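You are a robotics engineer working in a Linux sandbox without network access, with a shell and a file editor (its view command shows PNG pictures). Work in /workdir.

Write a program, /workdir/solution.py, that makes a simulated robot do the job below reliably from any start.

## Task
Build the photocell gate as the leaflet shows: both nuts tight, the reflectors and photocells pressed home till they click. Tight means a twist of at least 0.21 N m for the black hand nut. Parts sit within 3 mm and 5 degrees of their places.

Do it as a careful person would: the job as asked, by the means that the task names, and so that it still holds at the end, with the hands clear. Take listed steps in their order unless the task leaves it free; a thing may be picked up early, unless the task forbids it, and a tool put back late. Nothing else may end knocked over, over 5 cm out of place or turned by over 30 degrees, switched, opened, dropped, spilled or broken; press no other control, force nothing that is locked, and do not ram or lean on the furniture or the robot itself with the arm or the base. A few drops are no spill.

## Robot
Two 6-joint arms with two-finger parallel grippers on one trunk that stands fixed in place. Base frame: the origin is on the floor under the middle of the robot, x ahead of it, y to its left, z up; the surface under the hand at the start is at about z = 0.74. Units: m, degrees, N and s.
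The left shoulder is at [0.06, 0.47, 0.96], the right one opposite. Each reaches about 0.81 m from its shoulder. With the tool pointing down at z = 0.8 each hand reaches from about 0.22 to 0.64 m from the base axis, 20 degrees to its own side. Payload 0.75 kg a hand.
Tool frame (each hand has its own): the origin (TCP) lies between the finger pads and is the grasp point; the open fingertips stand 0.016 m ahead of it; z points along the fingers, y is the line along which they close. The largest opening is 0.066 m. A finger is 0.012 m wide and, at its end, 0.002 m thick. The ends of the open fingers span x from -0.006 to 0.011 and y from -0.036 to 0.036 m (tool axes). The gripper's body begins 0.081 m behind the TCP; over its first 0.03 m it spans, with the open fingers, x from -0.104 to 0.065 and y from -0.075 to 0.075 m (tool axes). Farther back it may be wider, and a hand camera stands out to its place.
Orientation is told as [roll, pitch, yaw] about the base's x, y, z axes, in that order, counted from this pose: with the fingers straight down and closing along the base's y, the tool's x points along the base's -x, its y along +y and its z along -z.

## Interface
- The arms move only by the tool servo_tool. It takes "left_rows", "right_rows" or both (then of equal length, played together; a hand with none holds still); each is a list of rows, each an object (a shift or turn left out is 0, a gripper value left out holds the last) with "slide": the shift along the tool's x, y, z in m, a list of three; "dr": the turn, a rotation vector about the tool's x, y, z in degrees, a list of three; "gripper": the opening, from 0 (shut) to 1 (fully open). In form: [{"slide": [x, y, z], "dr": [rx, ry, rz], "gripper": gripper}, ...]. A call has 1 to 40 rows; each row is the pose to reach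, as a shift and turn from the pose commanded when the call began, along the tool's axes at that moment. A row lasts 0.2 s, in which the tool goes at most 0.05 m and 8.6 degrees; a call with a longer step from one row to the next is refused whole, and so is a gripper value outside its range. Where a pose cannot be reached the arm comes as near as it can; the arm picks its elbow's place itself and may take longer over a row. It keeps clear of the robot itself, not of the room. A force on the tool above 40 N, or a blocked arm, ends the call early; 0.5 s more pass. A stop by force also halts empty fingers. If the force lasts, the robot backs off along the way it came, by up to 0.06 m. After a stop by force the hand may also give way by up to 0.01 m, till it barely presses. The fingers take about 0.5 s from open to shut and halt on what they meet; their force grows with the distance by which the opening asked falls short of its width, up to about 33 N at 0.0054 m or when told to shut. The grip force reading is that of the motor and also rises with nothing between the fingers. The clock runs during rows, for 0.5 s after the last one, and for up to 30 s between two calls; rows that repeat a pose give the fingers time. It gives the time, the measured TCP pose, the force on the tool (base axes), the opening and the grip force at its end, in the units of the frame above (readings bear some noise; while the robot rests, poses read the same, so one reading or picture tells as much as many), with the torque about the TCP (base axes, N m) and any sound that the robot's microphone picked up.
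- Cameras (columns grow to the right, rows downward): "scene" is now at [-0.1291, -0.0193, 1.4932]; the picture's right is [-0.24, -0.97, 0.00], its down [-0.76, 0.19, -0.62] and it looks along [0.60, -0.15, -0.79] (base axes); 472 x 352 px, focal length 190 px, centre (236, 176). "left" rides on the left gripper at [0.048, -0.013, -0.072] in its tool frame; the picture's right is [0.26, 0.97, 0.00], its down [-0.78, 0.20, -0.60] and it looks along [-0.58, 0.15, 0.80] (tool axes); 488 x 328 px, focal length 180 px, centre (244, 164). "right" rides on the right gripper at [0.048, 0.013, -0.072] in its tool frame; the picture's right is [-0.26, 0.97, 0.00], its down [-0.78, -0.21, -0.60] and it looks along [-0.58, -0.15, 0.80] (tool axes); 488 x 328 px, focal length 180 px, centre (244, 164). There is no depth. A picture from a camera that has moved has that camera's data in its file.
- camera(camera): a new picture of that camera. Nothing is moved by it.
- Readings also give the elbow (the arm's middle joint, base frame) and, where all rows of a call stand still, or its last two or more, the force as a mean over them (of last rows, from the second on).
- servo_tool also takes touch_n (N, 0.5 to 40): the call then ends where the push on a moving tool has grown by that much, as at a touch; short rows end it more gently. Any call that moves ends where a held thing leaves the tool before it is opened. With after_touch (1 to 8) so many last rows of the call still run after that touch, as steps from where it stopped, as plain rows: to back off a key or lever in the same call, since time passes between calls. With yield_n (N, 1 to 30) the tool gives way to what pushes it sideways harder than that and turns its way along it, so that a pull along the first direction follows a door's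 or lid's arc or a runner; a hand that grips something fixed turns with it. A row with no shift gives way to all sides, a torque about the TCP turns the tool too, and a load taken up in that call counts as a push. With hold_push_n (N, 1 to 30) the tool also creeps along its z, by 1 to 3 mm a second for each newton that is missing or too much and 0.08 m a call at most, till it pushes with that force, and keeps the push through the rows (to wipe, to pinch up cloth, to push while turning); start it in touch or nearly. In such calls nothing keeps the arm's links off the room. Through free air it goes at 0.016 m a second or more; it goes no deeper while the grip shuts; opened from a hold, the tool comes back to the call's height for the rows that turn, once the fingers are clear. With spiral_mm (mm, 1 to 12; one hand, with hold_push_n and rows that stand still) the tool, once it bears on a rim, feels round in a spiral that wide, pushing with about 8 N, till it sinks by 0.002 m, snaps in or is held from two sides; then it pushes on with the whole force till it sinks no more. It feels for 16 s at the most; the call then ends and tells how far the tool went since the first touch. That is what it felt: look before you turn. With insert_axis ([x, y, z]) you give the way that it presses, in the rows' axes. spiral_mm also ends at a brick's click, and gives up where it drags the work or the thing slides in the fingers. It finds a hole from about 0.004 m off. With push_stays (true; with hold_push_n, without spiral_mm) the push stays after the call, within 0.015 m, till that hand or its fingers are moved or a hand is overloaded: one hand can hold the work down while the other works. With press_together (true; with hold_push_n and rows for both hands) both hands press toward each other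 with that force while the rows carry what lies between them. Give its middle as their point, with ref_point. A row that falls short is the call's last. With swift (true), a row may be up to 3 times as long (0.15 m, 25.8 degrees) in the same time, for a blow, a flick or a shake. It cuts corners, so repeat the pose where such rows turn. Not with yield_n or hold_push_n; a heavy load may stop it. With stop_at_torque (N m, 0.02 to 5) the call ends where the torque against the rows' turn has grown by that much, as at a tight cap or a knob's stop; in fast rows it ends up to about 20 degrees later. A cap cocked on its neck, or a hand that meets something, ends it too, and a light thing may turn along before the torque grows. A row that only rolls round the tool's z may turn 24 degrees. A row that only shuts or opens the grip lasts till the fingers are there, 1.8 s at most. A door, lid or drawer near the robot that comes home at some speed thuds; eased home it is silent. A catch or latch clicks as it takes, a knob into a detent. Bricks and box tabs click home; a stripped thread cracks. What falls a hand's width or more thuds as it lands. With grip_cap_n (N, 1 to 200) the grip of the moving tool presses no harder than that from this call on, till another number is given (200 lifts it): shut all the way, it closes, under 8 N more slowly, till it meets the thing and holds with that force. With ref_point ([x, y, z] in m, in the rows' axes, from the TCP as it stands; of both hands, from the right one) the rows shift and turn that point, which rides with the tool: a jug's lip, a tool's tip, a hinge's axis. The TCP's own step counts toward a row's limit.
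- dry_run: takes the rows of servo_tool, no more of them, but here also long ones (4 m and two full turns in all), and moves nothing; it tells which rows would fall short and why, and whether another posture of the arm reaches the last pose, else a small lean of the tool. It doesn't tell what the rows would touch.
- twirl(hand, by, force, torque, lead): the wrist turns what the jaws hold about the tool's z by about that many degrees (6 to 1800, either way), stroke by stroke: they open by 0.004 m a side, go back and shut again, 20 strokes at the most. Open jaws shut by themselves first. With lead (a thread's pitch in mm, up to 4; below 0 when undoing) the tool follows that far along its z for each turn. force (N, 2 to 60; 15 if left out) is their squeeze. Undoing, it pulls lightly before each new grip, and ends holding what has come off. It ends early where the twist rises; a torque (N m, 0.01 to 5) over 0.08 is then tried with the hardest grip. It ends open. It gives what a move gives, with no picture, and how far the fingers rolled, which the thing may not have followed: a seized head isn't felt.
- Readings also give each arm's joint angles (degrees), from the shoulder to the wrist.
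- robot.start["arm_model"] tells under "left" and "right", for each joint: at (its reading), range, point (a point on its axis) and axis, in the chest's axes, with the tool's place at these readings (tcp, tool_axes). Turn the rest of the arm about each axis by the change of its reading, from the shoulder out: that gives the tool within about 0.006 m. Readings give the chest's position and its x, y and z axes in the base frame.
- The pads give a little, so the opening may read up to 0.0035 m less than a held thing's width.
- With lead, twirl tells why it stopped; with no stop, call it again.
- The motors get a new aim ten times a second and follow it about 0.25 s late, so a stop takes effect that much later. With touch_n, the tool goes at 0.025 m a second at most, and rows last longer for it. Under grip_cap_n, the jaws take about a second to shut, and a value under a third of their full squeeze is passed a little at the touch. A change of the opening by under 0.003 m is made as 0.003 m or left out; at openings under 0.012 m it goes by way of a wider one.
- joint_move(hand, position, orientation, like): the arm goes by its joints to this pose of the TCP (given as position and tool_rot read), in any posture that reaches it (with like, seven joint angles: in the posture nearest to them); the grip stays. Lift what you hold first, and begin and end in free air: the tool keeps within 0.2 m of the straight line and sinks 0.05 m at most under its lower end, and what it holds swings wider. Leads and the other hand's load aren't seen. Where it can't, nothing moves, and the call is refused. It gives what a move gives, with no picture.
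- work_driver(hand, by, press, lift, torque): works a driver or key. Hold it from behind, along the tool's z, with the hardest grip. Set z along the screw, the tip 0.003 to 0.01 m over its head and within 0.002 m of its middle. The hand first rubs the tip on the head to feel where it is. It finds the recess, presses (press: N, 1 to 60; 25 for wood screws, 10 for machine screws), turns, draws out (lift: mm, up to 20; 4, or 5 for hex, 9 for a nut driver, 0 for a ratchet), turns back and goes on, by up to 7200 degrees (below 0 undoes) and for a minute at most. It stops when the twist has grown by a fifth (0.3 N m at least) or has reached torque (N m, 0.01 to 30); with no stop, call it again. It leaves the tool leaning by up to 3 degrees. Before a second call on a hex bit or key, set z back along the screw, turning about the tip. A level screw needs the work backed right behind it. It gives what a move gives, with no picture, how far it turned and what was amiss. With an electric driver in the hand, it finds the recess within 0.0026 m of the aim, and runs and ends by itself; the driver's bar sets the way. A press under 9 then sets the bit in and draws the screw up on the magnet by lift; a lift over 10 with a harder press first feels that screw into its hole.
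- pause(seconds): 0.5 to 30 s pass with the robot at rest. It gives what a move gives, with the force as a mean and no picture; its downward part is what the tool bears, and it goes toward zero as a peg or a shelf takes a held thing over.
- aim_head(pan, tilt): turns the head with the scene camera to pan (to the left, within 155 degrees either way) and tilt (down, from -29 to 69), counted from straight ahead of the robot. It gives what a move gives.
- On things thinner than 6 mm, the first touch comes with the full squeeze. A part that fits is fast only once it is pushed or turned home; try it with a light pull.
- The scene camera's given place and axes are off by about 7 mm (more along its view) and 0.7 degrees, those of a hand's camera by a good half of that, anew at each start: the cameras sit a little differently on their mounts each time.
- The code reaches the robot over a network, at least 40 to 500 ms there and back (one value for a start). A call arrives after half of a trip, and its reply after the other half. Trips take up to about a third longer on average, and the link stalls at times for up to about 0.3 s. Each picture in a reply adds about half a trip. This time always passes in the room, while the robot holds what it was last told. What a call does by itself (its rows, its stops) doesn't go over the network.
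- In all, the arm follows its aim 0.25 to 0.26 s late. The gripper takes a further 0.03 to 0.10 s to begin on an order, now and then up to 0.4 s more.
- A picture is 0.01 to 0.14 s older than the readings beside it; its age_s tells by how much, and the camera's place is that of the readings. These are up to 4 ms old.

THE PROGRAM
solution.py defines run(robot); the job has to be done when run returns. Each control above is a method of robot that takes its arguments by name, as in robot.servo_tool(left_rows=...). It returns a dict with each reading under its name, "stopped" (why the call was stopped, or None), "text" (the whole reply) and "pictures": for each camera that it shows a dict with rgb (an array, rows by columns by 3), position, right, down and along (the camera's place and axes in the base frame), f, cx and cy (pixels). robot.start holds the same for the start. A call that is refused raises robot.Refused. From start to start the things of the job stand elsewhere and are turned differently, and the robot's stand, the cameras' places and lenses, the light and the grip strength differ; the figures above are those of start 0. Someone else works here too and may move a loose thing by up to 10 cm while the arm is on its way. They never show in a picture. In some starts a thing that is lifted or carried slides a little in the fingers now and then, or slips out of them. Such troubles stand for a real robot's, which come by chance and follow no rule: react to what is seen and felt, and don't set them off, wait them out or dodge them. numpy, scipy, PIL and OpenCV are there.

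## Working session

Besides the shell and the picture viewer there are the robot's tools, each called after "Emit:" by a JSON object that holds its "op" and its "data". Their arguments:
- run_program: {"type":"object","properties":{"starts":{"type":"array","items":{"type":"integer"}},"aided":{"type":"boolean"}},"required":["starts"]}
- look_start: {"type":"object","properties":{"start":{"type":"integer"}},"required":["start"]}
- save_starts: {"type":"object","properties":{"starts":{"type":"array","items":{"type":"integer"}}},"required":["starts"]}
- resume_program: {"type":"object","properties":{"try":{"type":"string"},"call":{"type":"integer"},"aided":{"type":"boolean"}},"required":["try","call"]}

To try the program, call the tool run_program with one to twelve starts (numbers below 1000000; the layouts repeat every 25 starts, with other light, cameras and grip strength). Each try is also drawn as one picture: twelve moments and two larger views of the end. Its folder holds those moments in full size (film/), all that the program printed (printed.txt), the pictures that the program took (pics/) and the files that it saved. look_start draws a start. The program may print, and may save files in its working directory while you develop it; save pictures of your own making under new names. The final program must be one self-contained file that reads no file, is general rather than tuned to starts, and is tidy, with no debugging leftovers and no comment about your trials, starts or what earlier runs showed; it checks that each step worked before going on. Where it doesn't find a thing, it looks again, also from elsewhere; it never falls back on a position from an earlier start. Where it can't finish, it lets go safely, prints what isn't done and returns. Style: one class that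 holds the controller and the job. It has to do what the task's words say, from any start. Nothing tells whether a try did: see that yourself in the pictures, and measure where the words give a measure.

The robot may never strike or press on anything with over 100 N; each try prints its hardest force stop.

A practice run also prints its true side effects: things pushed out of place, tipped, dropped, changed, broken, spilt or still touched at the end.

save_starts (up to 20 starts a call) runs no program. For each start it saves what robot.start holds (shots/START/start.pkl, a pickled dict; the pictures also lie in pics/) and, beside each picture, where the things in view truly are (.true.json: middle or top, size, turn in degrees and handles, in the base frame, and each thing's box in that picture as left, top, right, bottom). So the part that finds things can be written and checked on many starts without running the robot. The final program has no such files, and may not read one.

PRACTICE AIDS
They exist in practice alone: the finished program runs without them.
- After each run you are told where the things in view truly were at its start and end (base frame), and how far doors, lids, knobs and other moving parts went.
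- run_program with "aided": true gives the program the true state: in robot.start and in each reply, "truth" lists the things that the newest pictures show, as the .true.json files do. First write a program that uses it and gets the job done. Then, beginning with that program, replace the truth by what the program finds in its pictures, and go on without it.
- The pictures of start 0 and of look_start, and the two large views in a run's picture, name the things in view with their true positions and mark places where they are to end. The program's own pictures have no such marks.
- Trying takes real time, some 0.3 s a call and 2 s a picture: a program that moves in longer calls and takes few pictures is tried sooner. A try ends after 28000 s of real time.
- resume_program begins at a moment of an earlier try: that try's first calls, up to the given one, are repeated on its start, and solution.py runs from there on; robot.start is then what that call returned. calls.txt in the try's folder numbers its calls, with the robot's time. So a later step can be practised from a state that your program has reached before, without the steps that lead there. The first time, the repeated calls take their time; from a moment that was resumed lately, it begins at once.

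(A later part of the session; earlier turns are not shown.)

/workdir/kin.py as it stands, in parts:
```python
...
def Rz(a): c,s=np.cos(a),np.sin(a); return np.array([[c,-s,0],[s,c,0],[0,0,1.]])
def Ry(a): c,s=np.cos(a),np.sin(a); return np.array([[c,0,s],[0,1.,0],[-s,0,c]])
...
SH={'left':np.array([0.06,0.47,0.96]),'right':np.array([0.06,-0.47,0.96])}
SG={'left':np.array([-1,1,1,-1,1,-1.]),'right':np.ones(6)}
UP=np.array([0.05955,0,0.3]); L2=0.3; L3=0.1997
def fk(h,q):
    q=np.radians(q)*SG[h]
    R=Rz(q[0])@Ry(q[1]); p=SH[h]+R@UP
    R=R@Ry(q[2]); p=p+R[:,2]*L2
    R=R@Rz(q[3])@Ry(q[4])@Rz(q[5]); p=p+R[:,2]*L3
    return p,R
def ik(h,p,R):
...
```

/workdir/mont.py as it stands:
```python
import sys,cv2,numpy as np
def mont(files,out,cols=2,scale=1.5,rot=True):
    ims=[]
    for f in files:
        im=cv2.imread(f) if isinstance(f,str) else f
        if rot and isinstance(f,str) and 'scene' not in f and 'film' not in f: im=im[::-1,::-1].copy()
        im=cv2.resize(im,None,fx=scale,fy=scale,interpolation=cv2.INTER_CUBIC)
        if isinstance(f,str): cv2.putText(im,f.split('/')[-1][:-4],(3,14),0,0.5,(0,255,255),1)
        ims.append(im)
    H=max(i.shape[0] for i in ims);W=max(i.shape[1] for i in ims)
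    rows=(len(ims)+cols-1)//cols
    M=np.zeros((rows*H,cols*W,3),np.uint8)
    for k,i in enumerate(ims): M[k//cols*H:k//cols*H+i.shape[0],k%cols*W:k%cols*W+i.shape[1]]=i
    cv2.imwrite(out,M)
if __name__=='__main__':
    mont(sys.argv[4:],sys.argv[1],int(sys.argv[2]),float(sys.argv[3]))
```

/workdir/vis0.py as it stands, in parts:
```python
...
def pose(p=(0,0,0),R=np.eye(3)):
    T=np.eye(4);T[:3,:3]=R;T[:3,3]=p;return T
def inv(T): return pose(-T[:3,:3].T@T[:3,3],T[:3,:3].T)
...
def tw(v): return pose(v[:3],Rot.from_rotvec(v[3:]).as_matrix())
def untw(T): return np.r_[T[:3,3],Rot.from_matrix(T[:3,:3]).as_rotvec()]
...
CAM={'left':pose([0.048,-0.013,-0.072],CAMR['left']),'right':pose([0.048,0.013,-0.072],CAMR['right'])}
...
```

View /tmp/m.png

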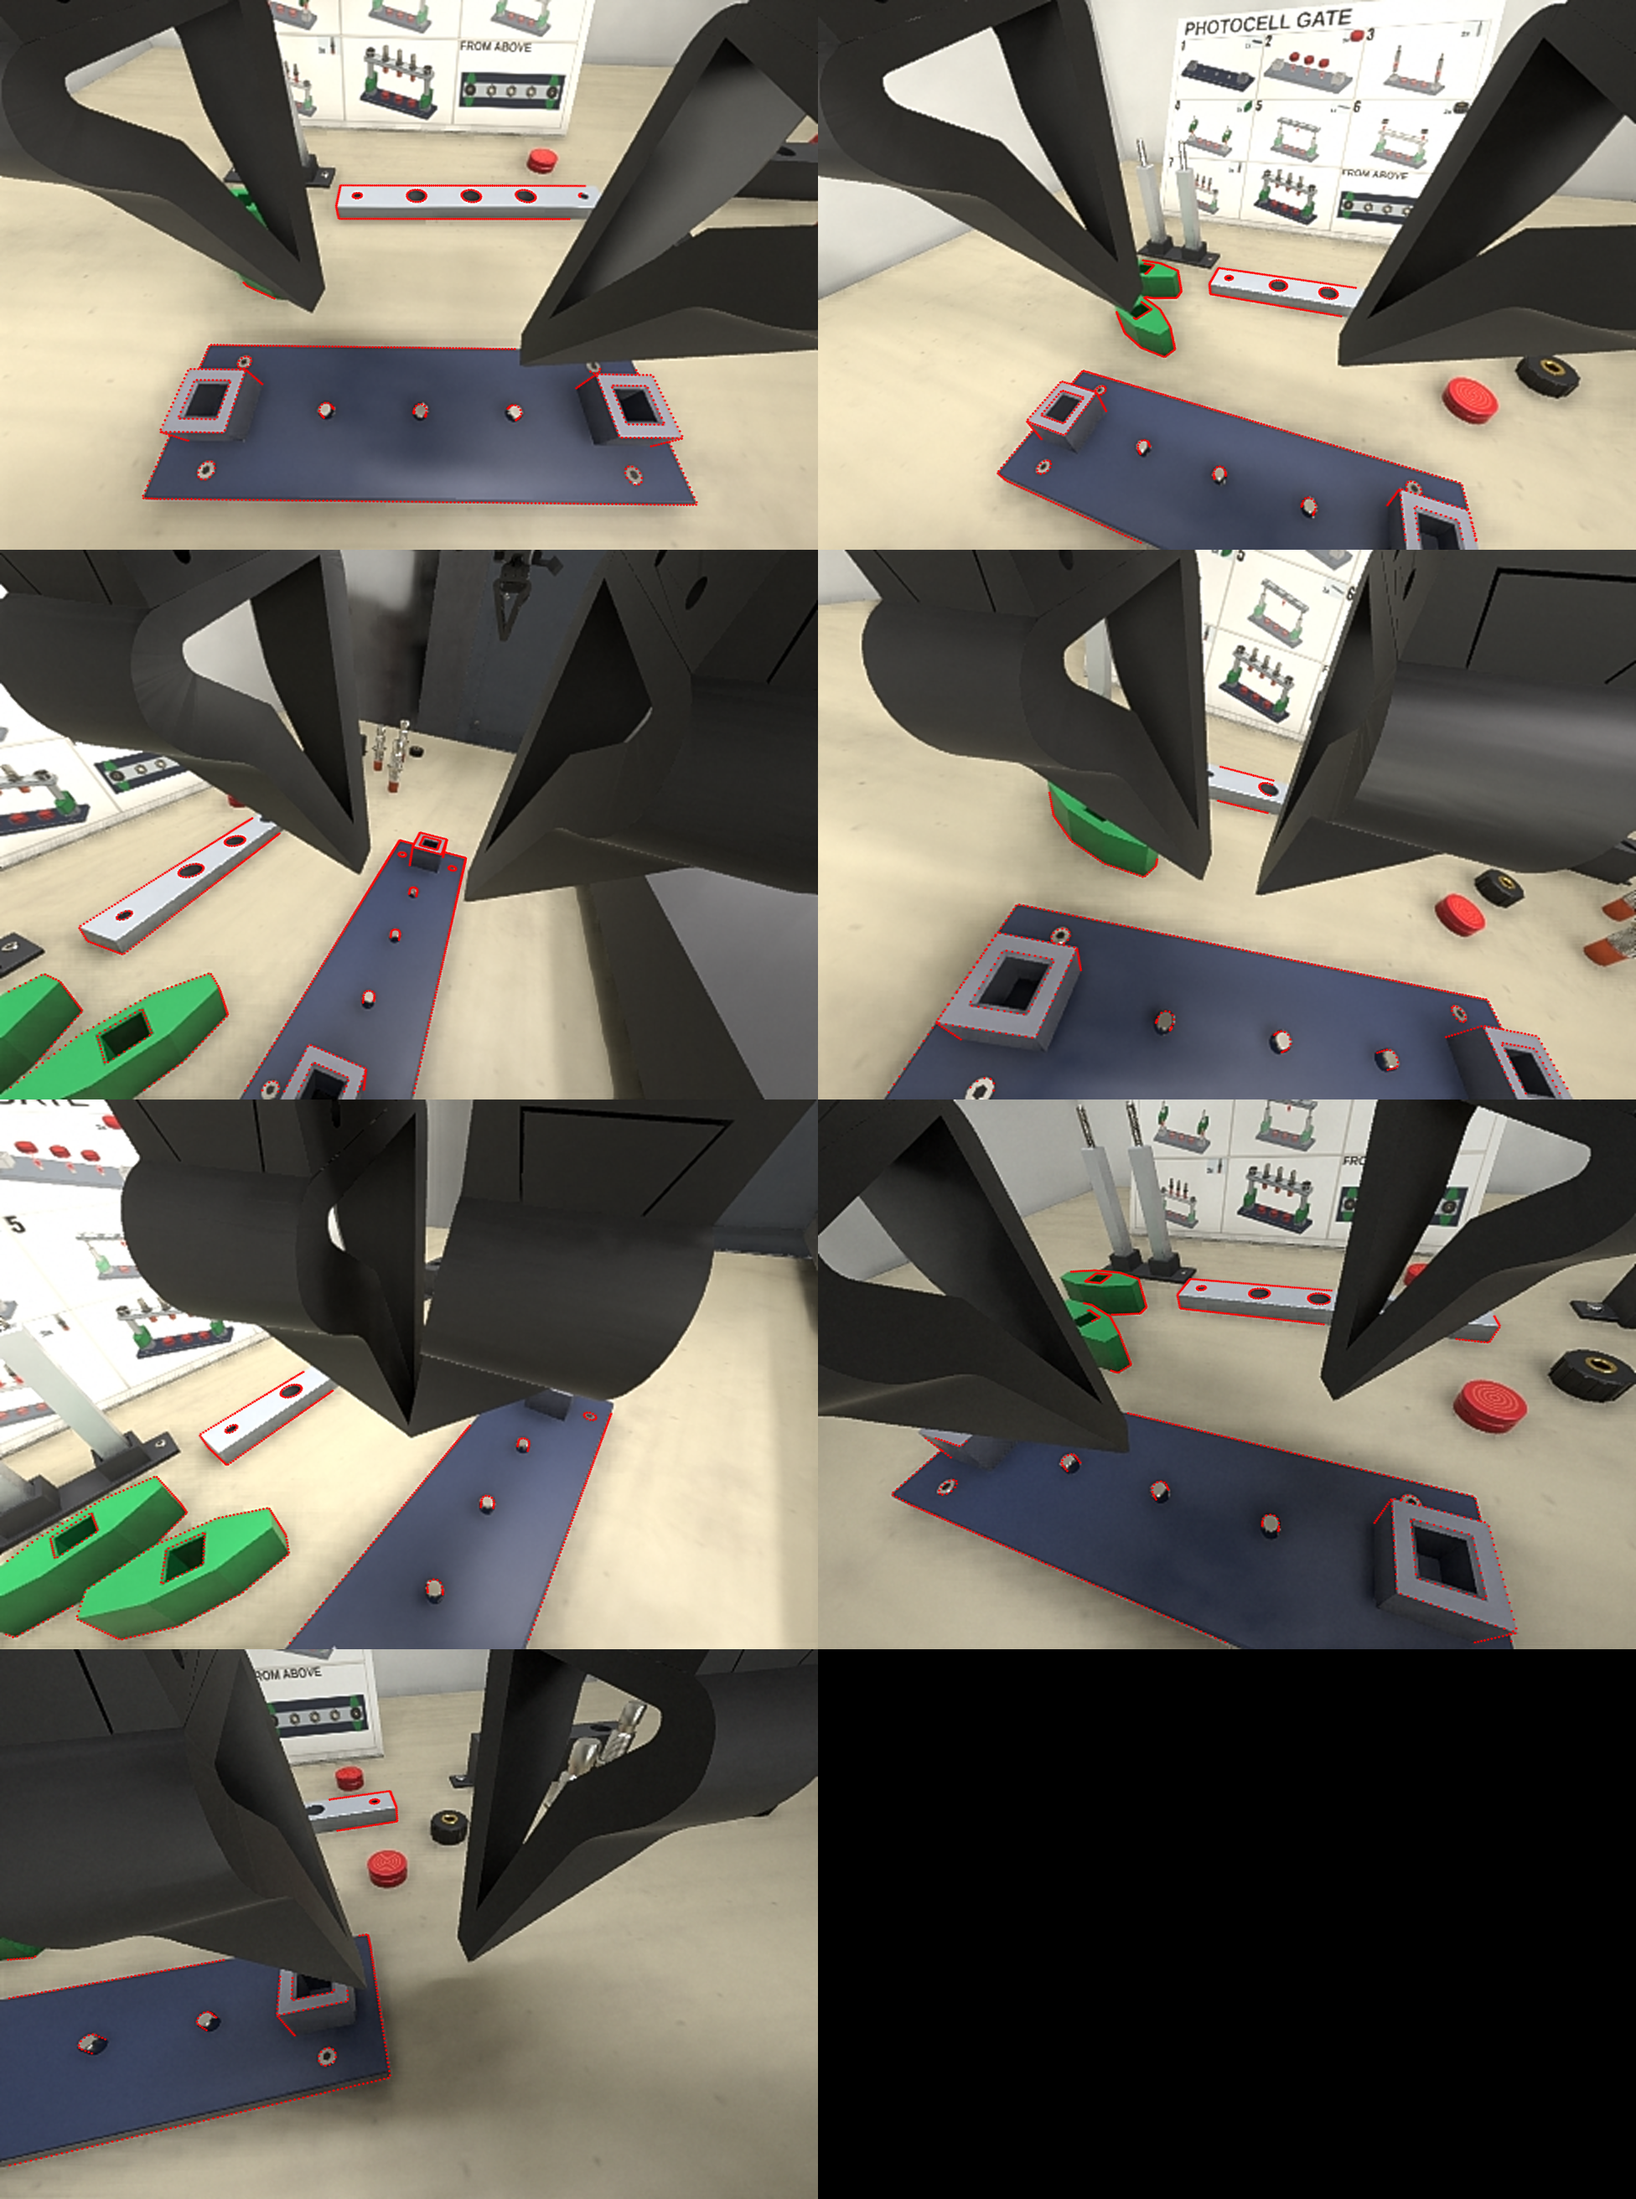

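```bash
cd /workdir; cat > an7.py <<'E'
from vis0 import *
import pickle
np.set_printoptions(linewidth=220,suppress=True,precision=2)
L,objs,dim=pickle.load(open('fit15.pkl','rb'))
for e in L:
    h=e['cam'];T=e['C']@inv(e['he']);Tr=e['tool']
    q=ik(h,Tr[:3,3],Tr[:3,:3]);qt=ik(h,T[:3,3],T[:3,:3]);qc=ik(h,*e['cmd'])
    sd=np.sqrt(np.diag(np.linalg.inv(e['H'])))
    print(h[0],e['tag'],'q',q.round(1),'cmd-q',qc-q,'dq',qt-q if qt is not None else None,'dp',((T-Tr)[:3,3]*1e3).round(1),'dr',np.degrees(untw(T@inv(Tr))[3:]).round(1),round(e['res'],2),round(sd[:3].max()*1e3,1))
E
python3 an7.py
```

```text
l jm q [51.2 25.4 92.2  0.  62.8 41.6] cmd-q [ 0.16 -0.28 -0.19 -0.02  0.11 -0.22] dq [ 1.17 -0.56  1.1  -0.91 -2.33  0.57] dp [-3.5 -6.  -0.7] dr [-0.9 -1.7 -1. ] 0.13 0.2
l ramp q [51.3 25.7 92.3  0.4 62.9 41.5] cmd-q [ 0.44 -0.16 -0.68 -0.03  0.42  0.25] dq [ 1.14 -0.58  1.11 -0.86 -2.36  0.5 ] dp [-3.3 -5.9 -0.6] dr [-1.  -1.7 -1. ] 0.16 0.3
l ramp q [51.7 26.3 92.2  0.8 63.8 41.9] cmd-q [ 0.39 -0.4  -1.   -0.01 -0.1   0.26] dq [ 1.15 -0.55  1.08 -0.82 -2.34  0.51] dp [-3.4 -5.9 -0.8] dr [-1.  -1.7 -1. ] 0.11 0.3
l ramp q [52.2 26.8 91.6  1.3 64.3 42.4] cmd-q [ 0.34 -0.55 -0.8  -0.06 -0.25  0.19] dq [ 1.14 -0.56  1.03 -0.81 -2.28  0.46] dp [-3.3 -5.9 -0.5] dr [-1.  -1.7 -1. ] 0.14 0.3
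l ramp q [52.7 27.  91.4  1.3 64.4 42.7] cmd-q [ 0.24 -0.32 -0.99  0.3   0.13  0.23] dq [ 1.14 -0.56  1.06 -0.81 -2.31  0.47] dp [-3.5 -5.8 -0.7] dr [-1.  -1.7 -1. ] 0.16 0.3
l ramp q [53.1 27.3 91.1  1.8 64.8 42.9] cmd-q [ 0.29 -0.25 -1.11  0.22  0.12  0.46] dq [ 1.13 -0.53  1.01 -0.74 -2.32  0.39] dp [-3.4 -6.1 -0.8] dr [-1.1 -1.6 -1. ] 0.15 0.3
l ramp q [53.1 27.6 91.   1.9 64.3 42.9] cmd-q [-0.12 -0.86 -0.6  -0.34  0.14  0.01] dq [ 1.15 -0.54  0.98 -0.79 -2.26  0.45] dp [-3.5 -6.1 -0.5] dr [-1.  -1.7 -1. ] 0.14 0.3
l ramp q [52.9 27.5 91.   1.5 64.2 42.6] cmd-q [-0.32 -1.24 -0.15 -0.31 -0.15 -0.02] dq [ 1.12 -0.55  1.09 -0.79 -2.36  0.39] dp [-3.4 -5.8 -0.9] dr [-1.  -1.7 -1.1] 0.14 0.3
l ramp q [52.5 27.6 91.4  0.9 63.4 42.2] cmd-q [-0.32 -1.65 -0.14 -0.08  0.27 -0.02] dq [ 1.11 -0.55  1.05 -0.82 -2.29  0.45] dp [-3.3 -5.8 -0.6] dr [-1.  -1.7 -1. ] 0.11 0.2
l ramp q [51.9 27.5 91.4  0.8 63.4 41.8] cmd-q [-0.16 -1.98  0.17 -0.44 -0.07 -0.05] dq [ 1.11 -0.62  1.13 -0.84 -2.31  0.48] dp [-3.4 -5.6 -0.5] dr [-1.  -1.7 -1. ] 0.11 0.2
l ramp q [51.6 27.  91.9  0.3 63.1 41.7] cmd-q [-0.25 -1.95  0.12 -0.31 -0.26 -0.34] dq [ 1.12 -0.58  1.13 -0.82 -2.35  0.47] dp [-3.4 -5.7 -0.7] dr [-1.  -1.7 -1.1] 0.11 0.2
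l ramp q [51.2 26.5 92.4  0.1 62.5 40.8] cmd-q [-0.21 -1.8  -0.01 -0.49 -0.05  0.14] dq [ 1.13 -0.59  1.1  -0.87 -2.31  0.5 ] dp [-3.3 -5.8 -0.4] dr [-0.9 -1.7 -1.1] 0.12 0.2
l ramp q [50.7 26.2 92.6 -0.4 62.4 40.6] cmd-q [-0.19 -1.95  0.19 -0.39 -0.34 -0.03] dq [ 1.08 -0.64  1.17 -0.82 -2.35  0.41] dp [-3.2 -5.5 -0.4] dr [-1.  -1.7 -1.1] 0.15 0.2
l ramp q [50.5 25.5 93.5 -1.1 61.5 40.5] cmd-q [-0.35 -1.65 -0.28 -0.1   0.2  -0.32] dq [ 1.05 -0.61  1.24 -0.82 -2.47  0.4 ] dp [-3.  -5.4 -0.8] dr [-1.  -1.7 -1.1] 0.14 0.2
l ramp q [50.1 25.2 93.6 -1.5 61.4 40.1] cmd-q [-0.35 -1.74 -0.02 -0.08 -0.1  -0.34] dq [ 1.06 -0.65  1.27 -0.85 -2.45  0.44] dp [-3.1 -5.4 -0.6] dr [-1.  -1.7 -1.1] 0.14 0.2
l ramp q [49.8 25.  93.8 -1.9 61.2 39.5] cmd-q [-0.41 -1.89  0.25 -0.07 -0.32 -0.12] dq [ 1.07 -0.67  1.25 -0.89 -2.35  0.5 ] dp [-3.2 -5.2 -0.4] dr [-0.9 -1.7 -1.1] 0.15 0.2
l ramp q [49.7 24.9 93.9 -1.6 61.2 39.7] cmd-q [ 0.02 -1.42 -0.33 -0.04  0.12  0.01] dq [ 1.06 -0.66  1.24 -0.84 -2.4   0.42] dp [-3.1 -5.4 -0.4] dr [-1.  -1.7 -1.1] 0.15 0.2
l ramp q [49.8 24.9 93.9 -1.2 61.3 39.9] cmd-q [ 0.38 -1.01 -0.71  0.01  0.4   0.23] dq [ 1.01 -0.67  1.29 -0.8  -2.47  0.36] dp [-3.  -5.1 -0.6] dr [-1.  -1.7 -1.1] 0.17 0.2
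l ramp q [50.1 24.9 93.9 -0.9 61.8 40.3] cmd-q [ 0.42 -0.58 -1.11  0.07  0.27  0.25] dq [ 1.08 -0.64  1.24 -0.83 -2.44  0.43] dp [-3.1 -5.5 -0.7] dr [-1.  -1.7 -1.1] 0.16 0.2
l ramp q [50.5 24.9 93.8 -0.6 62.  40.7] cmd-q [ 0.41 -0.23 -1.41  0.16  0.44  0.22] dq [ 1.12 -0.6   1.16 -0.87 -2.33  0.47] dp [-3.3 -5.6 -0.6] dr [-0.9 -1.7 -1.1] 0.16 0.2
l ramp q [51.  25.6 92.8 -0.  63.1 41.1] cmd-q [ 0.38 -0.54 -0.77  0.01 -0.25  0.24] dq [ 1.15 -0.59  1.12 -0.87 -2.33  0.54] dp [-3.4 -5.8 -0.7] dr [-0.9 -1.7 -1. ] 0.14 0.3
l ramp q [51.4 26.  92.6  0.6 63.3 41.4] cmd-q [ 0.34 -0.49 -1.   -0.16 -0.03  0.3 ] dq [ 1.12 -0.57  1.1  -0.84 -2.29  0.47] dp [-3.3 -5.6 -0.7] dr [-0.9 -1.7 -1.1] 0.11 0.3
l ramp q [51.8 26.1 92.4  0.6 63.5 41.9] cmd-q [ 0.33 -0.18 -1.22  0.16  0.19  0.24] dq [ 1.14 -0.53  1.03 -0.85 -2.28  0.51] dp [-3.3 -5.9 -0.7] dr [-0.9 -1.7 -1. ] 0.12 0.3
l far q [ 60.9  25.   86.5 -18.2  71.3  75.3] cmd-q [ 0.36 -1.15 -0.67 -0.63 -0.01  0.42] dq [ 1.26 -0.26  0.59 -0.83 -1.61  0.68] dp [-5.  -7.6 -0.3] dr [-0.9 -1.2 -1.4] 0.17 0.4
l far q [61.1 48.1 41.8 -0.9 92.5 -7.9] cmd-q [-0.16 -0.32 -1.53 -0.04  0.46 -0.14] dq [ 1.03 -1.17  2.52 -1.17 -3.19  0.39] dp [-3.7 -5.6 -1.7] dr [-1.1 -1.9 -0.7] 0.1 0.4
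l far q [55.6 49.4 58.5  1.8 87.8 77.8] cmd-q [-0.29 -0.47 -0.59 -0.25  0.29  0.31] dq [ 0.94 -0.42  1.   -0.6  -2.4   0.23] dp [-2.9 -6.7 -2.6] dr [-1.1 -1.5 -0.9] 0.11 0.1
l far q [52.1 52.2 49.2 15.2 87.4 13.7] cmd-q [-0.24 -0.64 -0.87  0.2   0.54 -0.09] dq [ 0.88 -0.95  1.94 -0.84 -2.92 -0.11] dp [-2.7 -5.1 -2.3] dr [-0.9 -1.9 -0.4] 0.09 0.3
l far q [51.7 42.6 78.5 23.1 68.5 85.4] cmd-q [-0.17 -2.01 -0.08  0.08 -0.16  0.65] dq [ 1.08 -0.48  1.05 -0.65 -2.95  0.03] dp [-2.4 -6.1 -2.8] dr [-1.  -2.2 -0.4] 0.1 0.2
l far q [ 53.5  19.1 111.4 -19.9  43.2  69.1] cmd-q [ 0.35 -1.41 -0.22 -0.35 -0.07  0.14] dq [ 1.39 -0.3   0.76 -1.32 -1.7   1.23] dp [-5.2 -7.5  0.1] dr [-0.9 -1.2 -1.5] 0.15 0.2
l far q [ 57.4  22.8 109.4 -29.4  42.5  61.8] cmd-q [ 0.21 -0.06 -1.54  0.01  0.29 -0.83] dq [ 1.33 -0.18  0.65 -1.35 -1.53  1.14] dp [-5.9 -7.8 -0.2] dr [-0.9 -0.9 -1.7] 0.16 0.1
l far q [ 31.5  13.6 117.4  32.9  45.6  68.5] cmd-q [-0.3  -1.35  0.13  0.31 -0.3   0.15] dq [ 1.25 -1.05  1.82 -0.2  -3.43 -0.53] dp [-2.6 -2.2 -1.4] dr [ 0.  -2.7 -0.5] 0.12 0.3
l far q [ 55.2  12.3 120.8 -31.5  52.1  83.5] cmd-q [ 0.63 -0.3   0.02 -0.51  0.35  0.6 ] dq [ 1.54 -0.31  0.89 -0.9  -1.67  1.06] dp [-5.7 -7.6 -1.5] dr [-1.  -0.8 -1.8] 0.1 0.2
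l far q [ 41.6  17.4 118.   -4.7  43.8  69.8] cmd-q [-0.11 -0.28 -0.87 -0.19  0.1   0.15] dq [ 1.23 -0.64  1.32 -0.89 -2.56  0.61] dp [-3.2 -5.6 -0.6] dr [-1.  -1.7 -1.4] 0.15 0.2
l far q [51.3 33.6 83.7 17.2 62.4 72.1] cmd-q [ 0.16 -0.23 -0.9   0.37 -0.06 -0.02] dq [ 1.14 -0.48  1.   -0.83 -2.75  0.28] dp [-2.7 -6.3 -1.3] dr [-0.9 -2.1 -0.5] 0.12 0.2
l far q [ 37.9   1.7 123.4  28.4  43.2 -63.3] cmd-q [-0.36 -1.33  0.02  0.2   0.3  -0.53] dq [ 1.19 -0.89  1.44 -0.86 -2.9   0.09] dp [-1.8 -1.4 -1.1] dr [-0.1 -2.5 -0.5] 0.13 0.2
l far q [ 45.9  40.2  59.2  12.9 100.2  74.7] cmd-q [-0.23 -0.61 -0.94  0.16  0.07  0.42] dq [ 0.98 -0.74  1.41 -0.54 -2.54  0.13] dp [-3.1 -6.2 -2.9] dr [-0.8 -1.7 -0.4] 0.15 0.5
l far q [ 45.7  14.9 106.6  -6.1  71.   69.2] cmd-q [ 0.52 -1.36 -0.53 -0.17  0.42  0.29] dq [ 1.15 -0.82  1.29 -0.42 -2.33  0.34] dp [-3.2 -5.2 -1.4] dr [-1.2 -1.5 -1.3] 0.11 0.4
l far q [59.  34.3 79.8  4.6 55.  47.7] cmd-q [-0.11 -0.88 -0.46 -0.11 -0.49 -0.24] dq [ 1.09 -0.32  0.72 -1.23 -2.24  0.53] dp [-3.5 -6.6  0.4] dr [-1.  -1.8 -0.9] 0.12 0.2
l far q [35.8 26.5 88.  20.6 81.2 26.3] cmd-q [-0.09 -1.85  0.24  0.14 -0.02 -0.33] dq [ 0.85 -1.24  2.11 -0.42 -3.08 -0.39] dp [-3.1 -2.8 -2.7] dr [-0.7 -2.2 -0.4] 0.13 0.3
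l far q [ 42.4  12.6 113.4  -8.3  53.2 -45.9] cmd-q [ 0.41 -1.6   0.29 -0.13 -0.38 -0.2 ] dq [ 1.04 -0.81  1.35 -1.06 -2.18  0.5 ] dp [-2.5 -3.8 -0.1] dr [-0.7 -1.7 -1.4] 0.16 0.3
l far q [ 43.   17.6 108.4  12.6  50.9  -8.9] cmd-q [ 0.3  -0.43 -0.93  0.26 -0.07  0.06] dq [ 1.09 -0.75  1.43 -0.87 -2.77  0.24] dp [-2.3 -3.5 -1. ] dr [-0.6 -2.1 -0.9] 0.12 0.2
l far q [ 46.    4.1 125.9 -16.3  39.1  73. ] cmd-q [ 0.6  -1.2  -0.04 -0.54  0.24  0.82] dq [ 1.65 -0.69  1.12 -1.62 -1.91  1.6 ] dp [-5.  -6.9  0.8] dr [-0.9 -1.5 -1.6] 0.11 0.3
l far q [ 59.6  30.   81.8  -1.6  59.6 -24.9] cmd-q [ 0.54 -0.65 -0.73 -0.19 -0.28 -0.02] dq [ 1.14 -0.28  0.77 -1.51 -2.18  0.82] dp [-3.1 -6.4 -0.2] dr [-0.9 -1.9 -1. ] 0.1 0.3
l far q [ 58.4  40.7  75.2  -2.6  56.9 110.3] cmd-q [-0.22 -0.6  -0.9  -0.24 -0.07  0.3 ] dq [ 1.04 -0.21  0.62 -1.22 -2.19  0.58] dp [-3.1 -7.5 -0. ] dr [-1.1 -1.8 -1.1] 0.13 0.1
l far q [56.2 40.6 62.7  8.2 74.8 43.6] cmd-q [-0.22 -0.56 -1.52  0.01  0.25 -0.15] dq [ 1.   -0.65  1.29 -0.95 -2.58  0.21] dp [-3.2 -6.  -0.7] dr [-1.  -1.9 -0.7] 0.12 0.3
l far q [ 45.4  15.9 114.2   1.6  33.8  40.5] cmd-q [-0.33 -1.44  0.16  0.11 -0.56 -0.34] dq [ 1.33 -0.57  1.09 -1.74 -2.35  1.31] dp [-3.6 -5.6  1.1] dr [-0.6 -1.9 -1.2] 0.13 0.2
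l far q [ 57.9  44.1  65.4  -5.5  80.6 -16. ] cmd-q [ 0.29 -0.38 -1.32 -0.07  0.19 -0.38] dq [ 0.91 -0.59  1.33 -0.89 -2.41  0.35] dp [-2.7 -5.3 -1.7] dr [-1.  -1.6 -1.1] 0.09 0.3
l far q [50.3 35.  80.7  9.1 81.6  3. ] cmd-q [-0.33 -2.03  0.26  0.12 -0.04  0.15] dq [ 0.9  -0.74  1.44 -0.52 -2.64  0.01] dp [-2.7 -4.2 -2.6] dr [-1.1 -1.7 -0.8] 0.15 0.1
l far q [ 34.   13.4 126.3  22.4  34.3 -80.5] cmd-q [-0.03 -1.17  0.06  0.48 -0.07 -0.56] dq [ 1.02 -0.61  1.36 -0.72 -2.87 -0.13] dp [-1.2 -1.4 -1.1] dr [-0.  -2.3 -1. ] 0.18 0.1
l far q [ 52.   24.9 106.2 -10.3  56.3  -5.2] cmd-q [ 0.46 -0.43 -0.82 -0.14  0.05  0.5 ] dq [ 1.07 -0.46  1.05 -0.74 -2.18  0.43] dp [-3.3 -5.4 -1.3] dr [-1.1 -1.3 -1.4] 0.13 0.1
l far q [ 28.7  11.9 128.6  30.5  29.9 -30.2] cmd-q [-0.26 -1.2  -0.03  0.01 -0.1  -0.16] dq [ 1.   -0.8   1.68 -0.1  -3.01 -0.71] dp [-2.4 -0.3 -0.9] dr [ 0.3 -2.3 -0.8] 0.19 0.1
l far q [44.  25.6 86.2  2.9 85.4  6.1] cmd-q [ 0.19 -0.41 -1.06  0.    0.3   0.23] dq [ 0.87 -1.34  2.23 -0.5  -3.06  0.1 ] dp [-3.3 -2.8 -2.3] dr [-1.1 -1.9 -0.8] 0.12 0.7
l far q [ 54.2  29.5  98.8 -14.8  65.9 109.6] cmd-q [ 0.36 -0.5  -0.02 -0.24 -0.14  0.28] dq [ 1.19 -0.17  0.64 -0.58 -1.94  0.62] dp [-3.5 -7.3 -2.3] dr [-1.1 -1.1 -1.4] 0.16 0.3
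l far q [ 63.   39.1  77.5 -16.2  44.9   6.9] cmd-q [-0.34 -0.81 -0.67  0.   -0.19 -0.02] dq [ 0.96 -0.17  0.54 -1.57 -1.72  0.76] dp [-4.6 -6.9  1.3] dr [-0.9 -1.5 -1.4] 0.1 0.2
l far q [ 33.1   8.3 115.1  10.   51.3  59.9] cmd-q [-0.16 -1.56  0.11  0.12 -0.09  0.45] dq [ 1.23 -1.16  1.73 -0.89 -2.84  0.42] dp [-2.9 -3.5 -0.1] dr [-0.4 -2.3 -0.9] 0.13 0.3
l far q [ 35.1  15.  108.1  15.1  68.3  84.3] cmd-q [ 0.48 -0.23 -1.06  0.19  0.26  0.45] dq [ 1.3  -1.03  1.73 -0.58 -3.16  0.19] dp [-2.8 -4.2 -2.8] dr [-0.6 -2.4 -0.8] 0.14 0.6
l far q [ 50.1  12.9 114.9  -7.5  36.1  -6.7] cmd-q [ 0.27 -1.36  0.01  0.05 -0.29 -0.16] dq [ 1.34 -0.46  1.05 -2.09 -2.16  1.66] dp [-3.9 -5.6  0.6] dr [-0.7 -1.8 -1.3] 0.13 0.2
l far q [ 48.6  14.  106.1  -0.9  55.7 -33.1] cmd-q [-0.21 -0.23 -1.    0.04 -0.26 -0.34] dq [ 1.08 -0.78  1.33 -1.15 -2.4   0.58] dp [-2.5 -3.9 -0.1] dr [-0.8 -1.9 -1.1] 0.14 0.2
r far q [61.7 41.6 74.4 -0.8 49.8  9.5] cmd-q [-0.14 -0.89 -0.14  0.24 -0.78 -0.4 ] dq [ 0.61  0.78 -1.11 -2.81  1.8  -2.39] dp [ 0.8 -2.2 -2.8] dr [-2.8 -2.   4.1] 0.26 0.1
r far q [59.7 34.5 81.7  0.2 44.3 12.3] cmd-q [-0.02 -2.71  1.18 -0.04 -1.2   0.64] dq [ 0.58  0.81 -0.95 -2.86  1.55 -2.44] dp [ 0.7 -1.8 -3.9] dr [-2.9 -2.2  4.1] 0.15 0.2
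r far q [63.3 37.9 67.8 -0.9 63.4 31.8] cmd-q [ 0.25 -0.73 -0.61  0.04 -0.38  0.47] dq [ 0.66  0.79 -0.72 -2.98  1.13 -2.31] dp [ 2.1 -2.5 -3.9] dr [-2.6 -2.4  3.7] 0.17 0.3
r far q [ 60.7  44.9  66.9   0.2  66.4 -42.2] cmd-q [-0.26 -0.5  -0.68 -0.19 -0.18 -0.06] dq [ 0.57  0.97 -1.14 -3.31  1.42 -2.29] dp [ 4.2 -3.5 -3.4] dr [-2.7 -2.1  4. ] 0.13 0.2
r far q [57.9 29.6 94.7  2.2 33.7 -9.3] cmd-q [-0.16 -1.89 -0.17 -0.56 -0.17  0.97] dq [ 0.41  0.69 -0.68 -2.79  1.36 -2.66] dp [ 0.5 -2.4 -4.3] dr [-2.9 -2.1  4.5] 0.16 0.1
r far q [60.6 43.6 73.1 -0.1 51.4 69.7] cmd-q [ 0.22 -0.5  -0.96 -0.19 -0.1   0.8 ] dq [ 0.67  0.9  -0.96 -2.97  1.12 -2.3 ] dp [ 1.2 -1.4 -4.2] dr [-2.5 -2.2  4.2] 0.14 0.1
r far q [61.5 36.8 84.  -1.  40.5 27.2] cmd-q [ 0.22 -2.17  0.05  0.03 -0.39 -0.55] dq [ 0.58  0.87 -0.76 -2.98  1.1  -2.36] dp [ 0.8 -1.6 -5. ] dr [-2.7 -2.3  4.3] 0.17 0.1
r far q [65.5 50.1 52.1 -1.1 68.4 35.8] cmd-q [-0.07 -0.16 -2.28  0.05  0.99  0.16] dq [ 0.74  1.15 -1.43 -3.08  1.64 -2.15] dp [ 1.7 -2.2 -4.2] dr [-2.7 -2.5  3.4] 0.14 0.2
r far q [62.2 37.5 78.8 -1.  46.5 -0. ] cmd-q [-0.24 -2.19  0.12  0.08 -0.51 -0.33] dq [ 0.49  0.57 -0.53 -2.65  1.13 -2.69] dp [ 1.  -2.6 -3.4] dr [-2.6 -2.2  4.2] 0.22 0.2
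r far q [63.  55.1 44.7 -0.7 68.9 29.4] cmd-q [ 0.33 -0.79 -0.68 -0.07 -0.29  0.6 ] dq [ 0.7   1.28 -1.79 -2.99  1.83 -2.28] dp [ 1.5 -2.2 -4.1] dr [-2.8 -2.4  3.4] 0.15 0.1
r far q [ 61.3  46.   69.7   0.1  64.2 -41.4] cmd-q [-0.38 -1.66  0.03 -0.14 -0.01 -0.18] dq [ 0.53  0.93 -1.07 -3.35  1.42 -2.21] dp [ 4.5 -3.9 -3.3] dr [-2.6 -2.   4.2] 0.17 0.1
r far q [64.4 50.6 55.4 -2.  53.5 -6.4] cmd-q [ 0.33 -0.69 -1.03 -0.25 -0.22  0.78] dq [ 0.6   1.15 -1.36 -3.03  1.45 -2.41] dp [ 1.6 -1.5 -5.3] dr [-2.8 -2.8  3.6] 0.12 0.2
r far q [66.7 41.5 79.5 -4.  40.7 63.5] cmd-q [ 0.28 -2.32  0.37  0.08 -0.65  0.28] dq [ 0.73  0.82 -0.61 -3.12  0.95 -2.03] dp [-0.3 -1.2 -5.1] dr [-2.5 -2.6  4.2] 0.29 0.3
r far q [ 64.2  44.4  59.7  -0.8  66.1 -22.3] cmd-q [-0.33 -0.76 -0.71 -0.02 -0.31 -0.22] dq [ 0.59  1.   -1.22 -3.06  1.55 -2.38] dp [ 3.  -2.7 -3.6] dr [-2.7 -2.4  3.6] 0.13 0.2
r far q [ 63.4  44.4  71.5  -0.5  61.6 -24.9] cmd-q [-0.05 -2.39  0.24  0.12 -0.41 -0.22] dq [ 0.52  0.75 -0.94 -3.14  1.75 -2.32] dp [ 3.3 -4.5 -2.3] dr [-2.8 -1.9  4.1] 0.28 0.1
r far q [66.3 41.6 67.6 -2.9 50.2 16. ] cmd-q [ 0.33 -2.31 -0.64 -0.59 -0.45  0.62] dq [ 0.62  0.96 -1.   -2.85  1.38 -2.44] dp [ 0.9 -1.4 -5. ] dr [-2.8 -2.7  3.8] 0.13 0.2
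r far q [59.9 41.6 71.9 -0.  59.3 -3. ] cmd-q [-0.   -0.85 -0.03  0.04 -0.28 -0.31] dq [ 0.49  0.88 -1.04 -3.05  1.55 -2.47] dp [ 3.2 -3.6 -3.3] dr [-2.8 -2.   4.1] 0.22 0.2
r far q [ 64.8  41.6  75.1  -1.9  49.2 -39.4] cmd-q [ 0.23 -1.97 -0.33  0.05 -0.15 -0.55] dq [ 0.48  0.94 -1.   -3.16  1.38 -2.37] dp [ 3.1 -2.6 -4.4] dr [-2.7 -2.5  4.1] 0.13 0.1
r far q [62.1 45.  58.7 -0.3 74.  44.2] cmd-q [-0.22 -0.85 -0.54  0.15 -0.43  0.61] dq [ 0.74  1.17 -1.59 -3.09  1.81 -2.23] dp [ 2.5 -2.2 -2.9] dr [-2.7 -2.1  3.6] 0.23 0.2
r far q [ 64.6  33.2  96.5  -4.5  27.9 -37.5] cmd-q [-0.37 -2.09  0.23  0.63 -0.58 -0.58] dq [ 0.34  0.79 -0.64 -3.05  1.16 -2.57] dp [ 1.5 -2.2 -4.9] dr [-2.7 -2.4  4.6] 0.19 0.1
r far q [59.4 34.5 83.3  0.1 58.1 55.9] cmd-q [-0.07 -0.35 -1.12 -0.06 -0.11  0.14] dq [ 0.56  0.78 -0.78 -2.91  1.12 -2.49] dp [ 2.9 -2.7 -3.1] dr [-2.4 -1.8  4.4] 0.1 0.2
r far q [62.3 29.1 87.1 -1.6 42.9 33.8] cmd-q [ 0.02 -1.81 -0.28  0.18 -0.24 -0.47] dq [ 0.58  0.89 -0.79 -2.87  1.17 -2.46] dp [ 1.1 -1.2 -4.7] dr [-2.8 -2.4  4.1] 0.15 0.2
```

```bash
cd /workdir; cat > an8.py <<'E'
from vis0 import *
import pickle
from scipy.optimize import least_squares
np.set_printoptions(linewidth=220,suppress=True,precision=2)
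L,objs,dim=pickle.load(open('fit15.pkl','rb'))
def grav(h,q):
    q=np.radians(q)*SG[h]
    R1=Ry(q[1]);e=R1@UP;R2=R1@Ry(q[2]);w=e+R2[:,2]*L2;R3=R2@Rz(q[3]);z=(R3@Ry(q[4]))[:,2]
    g=np.array([0,0,-9.81]);pts=[(e*.7,.8),(e+R2[:,2]*.17,.6),(w+z*.08,.75)]
    t2=sum(np.cross(p,m*g)[1] for p,m in pts);t3=sum(np.cross(p-e,m*g)[1] for p,m in pts[1:]);t=np.cross(z*.08,.75*g)
    return np.array([0,t2,t3,t@R2[:,2],t@R3[:,1],0])
names=['o1','o2','o3','o4','o5','o6','c2','c3','c4','c5','bx','by','bz','brx','bry','tx','ty','tz','trx','try','s1','s2','s3','s4','s5','s6']
def model(h,q,v):
    qq=q+(v[:6]+np.r_[0,v[6:10],0]*grav(h,q))*SG[h]+v[20:26]*q/57.3
    T=pose(*fk(h,qq));T[:3,3]-=SH[h];T=tw(np.r_[v[10:13]*1e-3,np.radians(v[13:15]),0])@T;T[:3,3]+=SH[h]
    return T@tw(np.r_[v[15:18]*1e-3,np.radians(v[18:20]),0])
for h in CAM:
    S=[e for e in L if e['cam']==h and e['tag']=='far']
    Q=[ik(h,e['tool'][:3,3],e['tool'][:3,:3]) for e in S];T=[e['C']@inv(e['he']) for e in S]
    for use in [names[:6]+['bx','by'],names[:10]+['bx','by'],names[:6]+names[10:15],names[:15],names[:6]+names[10:20],names[:20],names]:
        I=[names.index(u) for u in use]
        def res(x):
            v=np.zeros(len(names));v[I]=x
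            return np.r_[np.concatenate([untw(inv(model(h,q,v))@t)*np.r_[[1e3]*3,[57.3*3]*3] for q,t in zip(Q,T)]),x*0.1]
        o=least_squares(res,np.zeros(len(I)),loss='soft_l1',f_scale=0.5);r=o.fun[:-len(I)].reshape(-1,6)/[1,1,1,3,3,3]
        print(h,'rms',r.std(0),{u:round(float(a),2) for u,a in zip(use,o.x)})
E
python3 an8.py
```

```text
left rms [0.45 0.65 0.36 0.16 0.09 0.08] {'o1': 0.21, 'o2': 0.2, 'o3': -0.17, 'o4': 0.86, 'o5': -1.87, 'o6': 0.9, 'bx': -10.71, 'by': -2.71}
left rms [0.45 0.66 0.34 0.16 0.09 0.08] {'o1': 0.27, 'o2': 0.45, 'o3': -0.42, 'o4': 0.86, 'o5': -1.82, 'o6': 0.95, 'c2': -0.02, 'c3': 0.04, 'c4': -0.14, 'c5': 0.09, 'bx': -11.41, 'by': -2.55}
left rms [0.42 0.66 0.26 0.12 0.08 0.07] {'o1': 0.17, 'o2': -0.02, 'o3': -0.06, 'o4': 0.64, 'o5': -1.69, 'o6': 0.95, 'bx': -9.94, 'by': -2.91, 'bz': -2.04, 'brx': 0.07, 'bry': -0.24}
left rms [0.43 0.66 0.26 0.12 0.07 0.06] {'o1': 0.14, 'o2': -0.07, 'o3': 0.08, 'o4': 0.63, 'o5': -1.67, 'o6': 0.93, 'c2': 0.01, 'c3': -0.04, 'c4': 0.21, 'c5': 0.1, 'bx': -9.69, 'by': -2.91, 'bz': -2.22, 'brx': 0.03, 'bry': -0.28}
left rms [0.31 0.38 0.26 0.12 0.08 0.05] {'o1': 0.17, 'o2': 0.03, 'o3': -0.08, 'o4': 0.73, 'o5': -1.76, 'o6': 0.91, 'bx': -9.51, 'by': -2.95, 'bz': -1.63, 'brx': 0.05, 'bry': -0.24, 'tx': 1.15, 'ty': -0.05, 'tz': 0.16, 'trx': 0.04, 'try': 0.09}
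left rms [0.31 0.37 0.25 0.12 0.08 0.05] {'o1': 0.12, 'o2': -0.2, 'o3': 0.25, 'o4': 0.72, 'o5': -1.71, 'o6': 0.86, 'c2': 0.02, 'c3': -0.1, 'c4': 0.27, 'c5': 0.05, 'bx': -8.97, 'by': -2.94, 'bz': -2.14, 'brx': 0.04, 'bry': -0.26, 'tx': 1.18, 'ty': -0.06, 'tz': 0.21, 'trx': 0.04, 'try': 0.1}
left rms [0.21 0.27 0.27 0.1  0.07 0.07] {'o1': 0.5, 'o2': -0.02, 'o3': -0.27, 'o4': 0.76, 'o5': -1.73, 'o6': 0.93, 'c2': -0.0, 'c3': 0.02, 'c4': -0.52, 'c5': 0.29, 'bx': -9.19, 'by': -3.6, 'bz': -1.71, 'brx': -0.17, 'bry': -0.39, 'tx': 1.21, 'ty': -0.04, 'tz': 1.14, 'trx': 0.04, 'try': 0.08, 's1': 0.35, 's2': 0.31, 's3': 0.14, 's4': -0.42, 's5': 0.09, 's6': 0.01}
right rms [0.46 0.79 0.64 0.12 0.1  0.05] {'o1': 1.19, 'o2': 0.38, 'o3': -0.01, 'o4': -3.16, 'o5': 0.98, 'o6': -1.66, 'bx': 5.92, 'by': -0.15}
right rms [0.44 0.8  0.64 0.12 0.1  0.05] {'o1': 1.17, 'o2': 0.32, 'o3': 0.1, 'o4': -3.17, 'o5': 0.99, 'o6': -1.68, 'c2': 0.01, 'c3': -0.03, 'c4': 1.86, 'c5': -0.1, 'bx': 5.79, 'by': -0.06}
right rms [0.42 0.7  0.57 0.11 0.09 0.06] {'o1': 1.43, 'o2': 0.53, 'o3': 0.25, 'o4': -2.51, 'o5': 0.97, 'o6': -1.67, 'bx': 8.83, 'by': -0.65, 'bz': -1.15, 'brx': 0.1, 'bry': -0.74}
right rms [0.37 0.74 0.56 0.12 0.08 0.06] {'o1': 1.43, 'o2': 0.69, 'o3': 0.69, 'o4': -2.51, 'o5': 1.1, 'o6': -1.69, 'c2': 0.03, 'c3': -0.15, 'c4': 2.82, 'c5': -0.26, 'bx': 8.85, 'by': -0.63, 'bz': -1.84, 'brx': 0.48, 'bry': -0.94}
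right rms [0.31 0.3  0.56 0.09 0.09 0.05] {'o1': 1.24, 'o2': -0.07, 'o3': 0.29, 'o4': -2.73, 'o5': 0.73, 'o6': -1.75, 'bx': 7.34, 'by': 0.78, 'bz': 0.44, 'brx': -0.44, 'bry': -0.32, 'tx': 1.41, 'ty': 0.05, 'tz': 0.69, 'trx': -0.09, 'try': 0.15}
right rms [0.27 0.3  0.55 0.1  0.08 0.04] {'o1': 1.23, 'o2': -0.24, 'o3': 0.83, 'o4': -2.73, 'o5': 0.91, 'o6': -1.77, 'c2': 0.03, 'c3': -0.23, 'c4': 0.78, 'c5': -0.15, 'bx': 7.2, 'by': 0.63, 'bz': -0.85, 'brx': -0.36, 'bry': -0.34, 'tx': 1.46, 'ty': -0.02, 'tz': 0.09, 'trx': -0.07, 'try': 0.15}
right rms [0.25 0.27 0.56 0.09 0.08 0.05] {'o1': 0.68, 'o2': 0.14, 'o3': -0.5, 'o4': -2.73, 'o5': 0.31, 'o6': -1.83, 'c2': 0.11, 'c3': -0.12, 'c4': 0.74, 'c5': 0.77, 'bx': 6.3, 'by': -0.01, 'bz': 0.56, 'brx': 0.32, 'bry': -0.68, 'tx': 1.49, 'ty': 0.01, 'tz': 0.69, 'trx': -0.09, 'try': 0.14, 's1': 0.46, 's2': 0.09, 's3': 0.53, 's4': -0.19, 's5': 0.58, 's6': 0.02}
```

```bash
cd /workdir; python3 - <<'E'
from mont import *
import glob
def crop(f,x,y,w,s):
    im=cv2.imread(f)[::-1,::-1][y:y+w,x:x+w]; return cv2.resize(im,(600,600),interpolation=cv2.INTER_CUBIC)
P='runs/005_start9/pics/'
ims=[crop(P+'052_right.png',145,145,125,0),crop(P+'050_right.png',170,130,110,0),crop(P+'052_right.png',290,235,80,0),crop(P+'059_right.png',180,200,55,0),crop(P+'041_left.png',200,175,80,0),crop(P+'038_left.png',200,145,80,0),crop('runs/004_start9/pics/011_left.png',0,100,200,0),crop('runs/004_start9/pics/007_left.png',0,200,128,0),crop('runs/006_start15/pics/214_right.png',240,140,110,0)]
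mont(ims,'/tmp/m.png',3,1)
E
```

```text
(no output)
```

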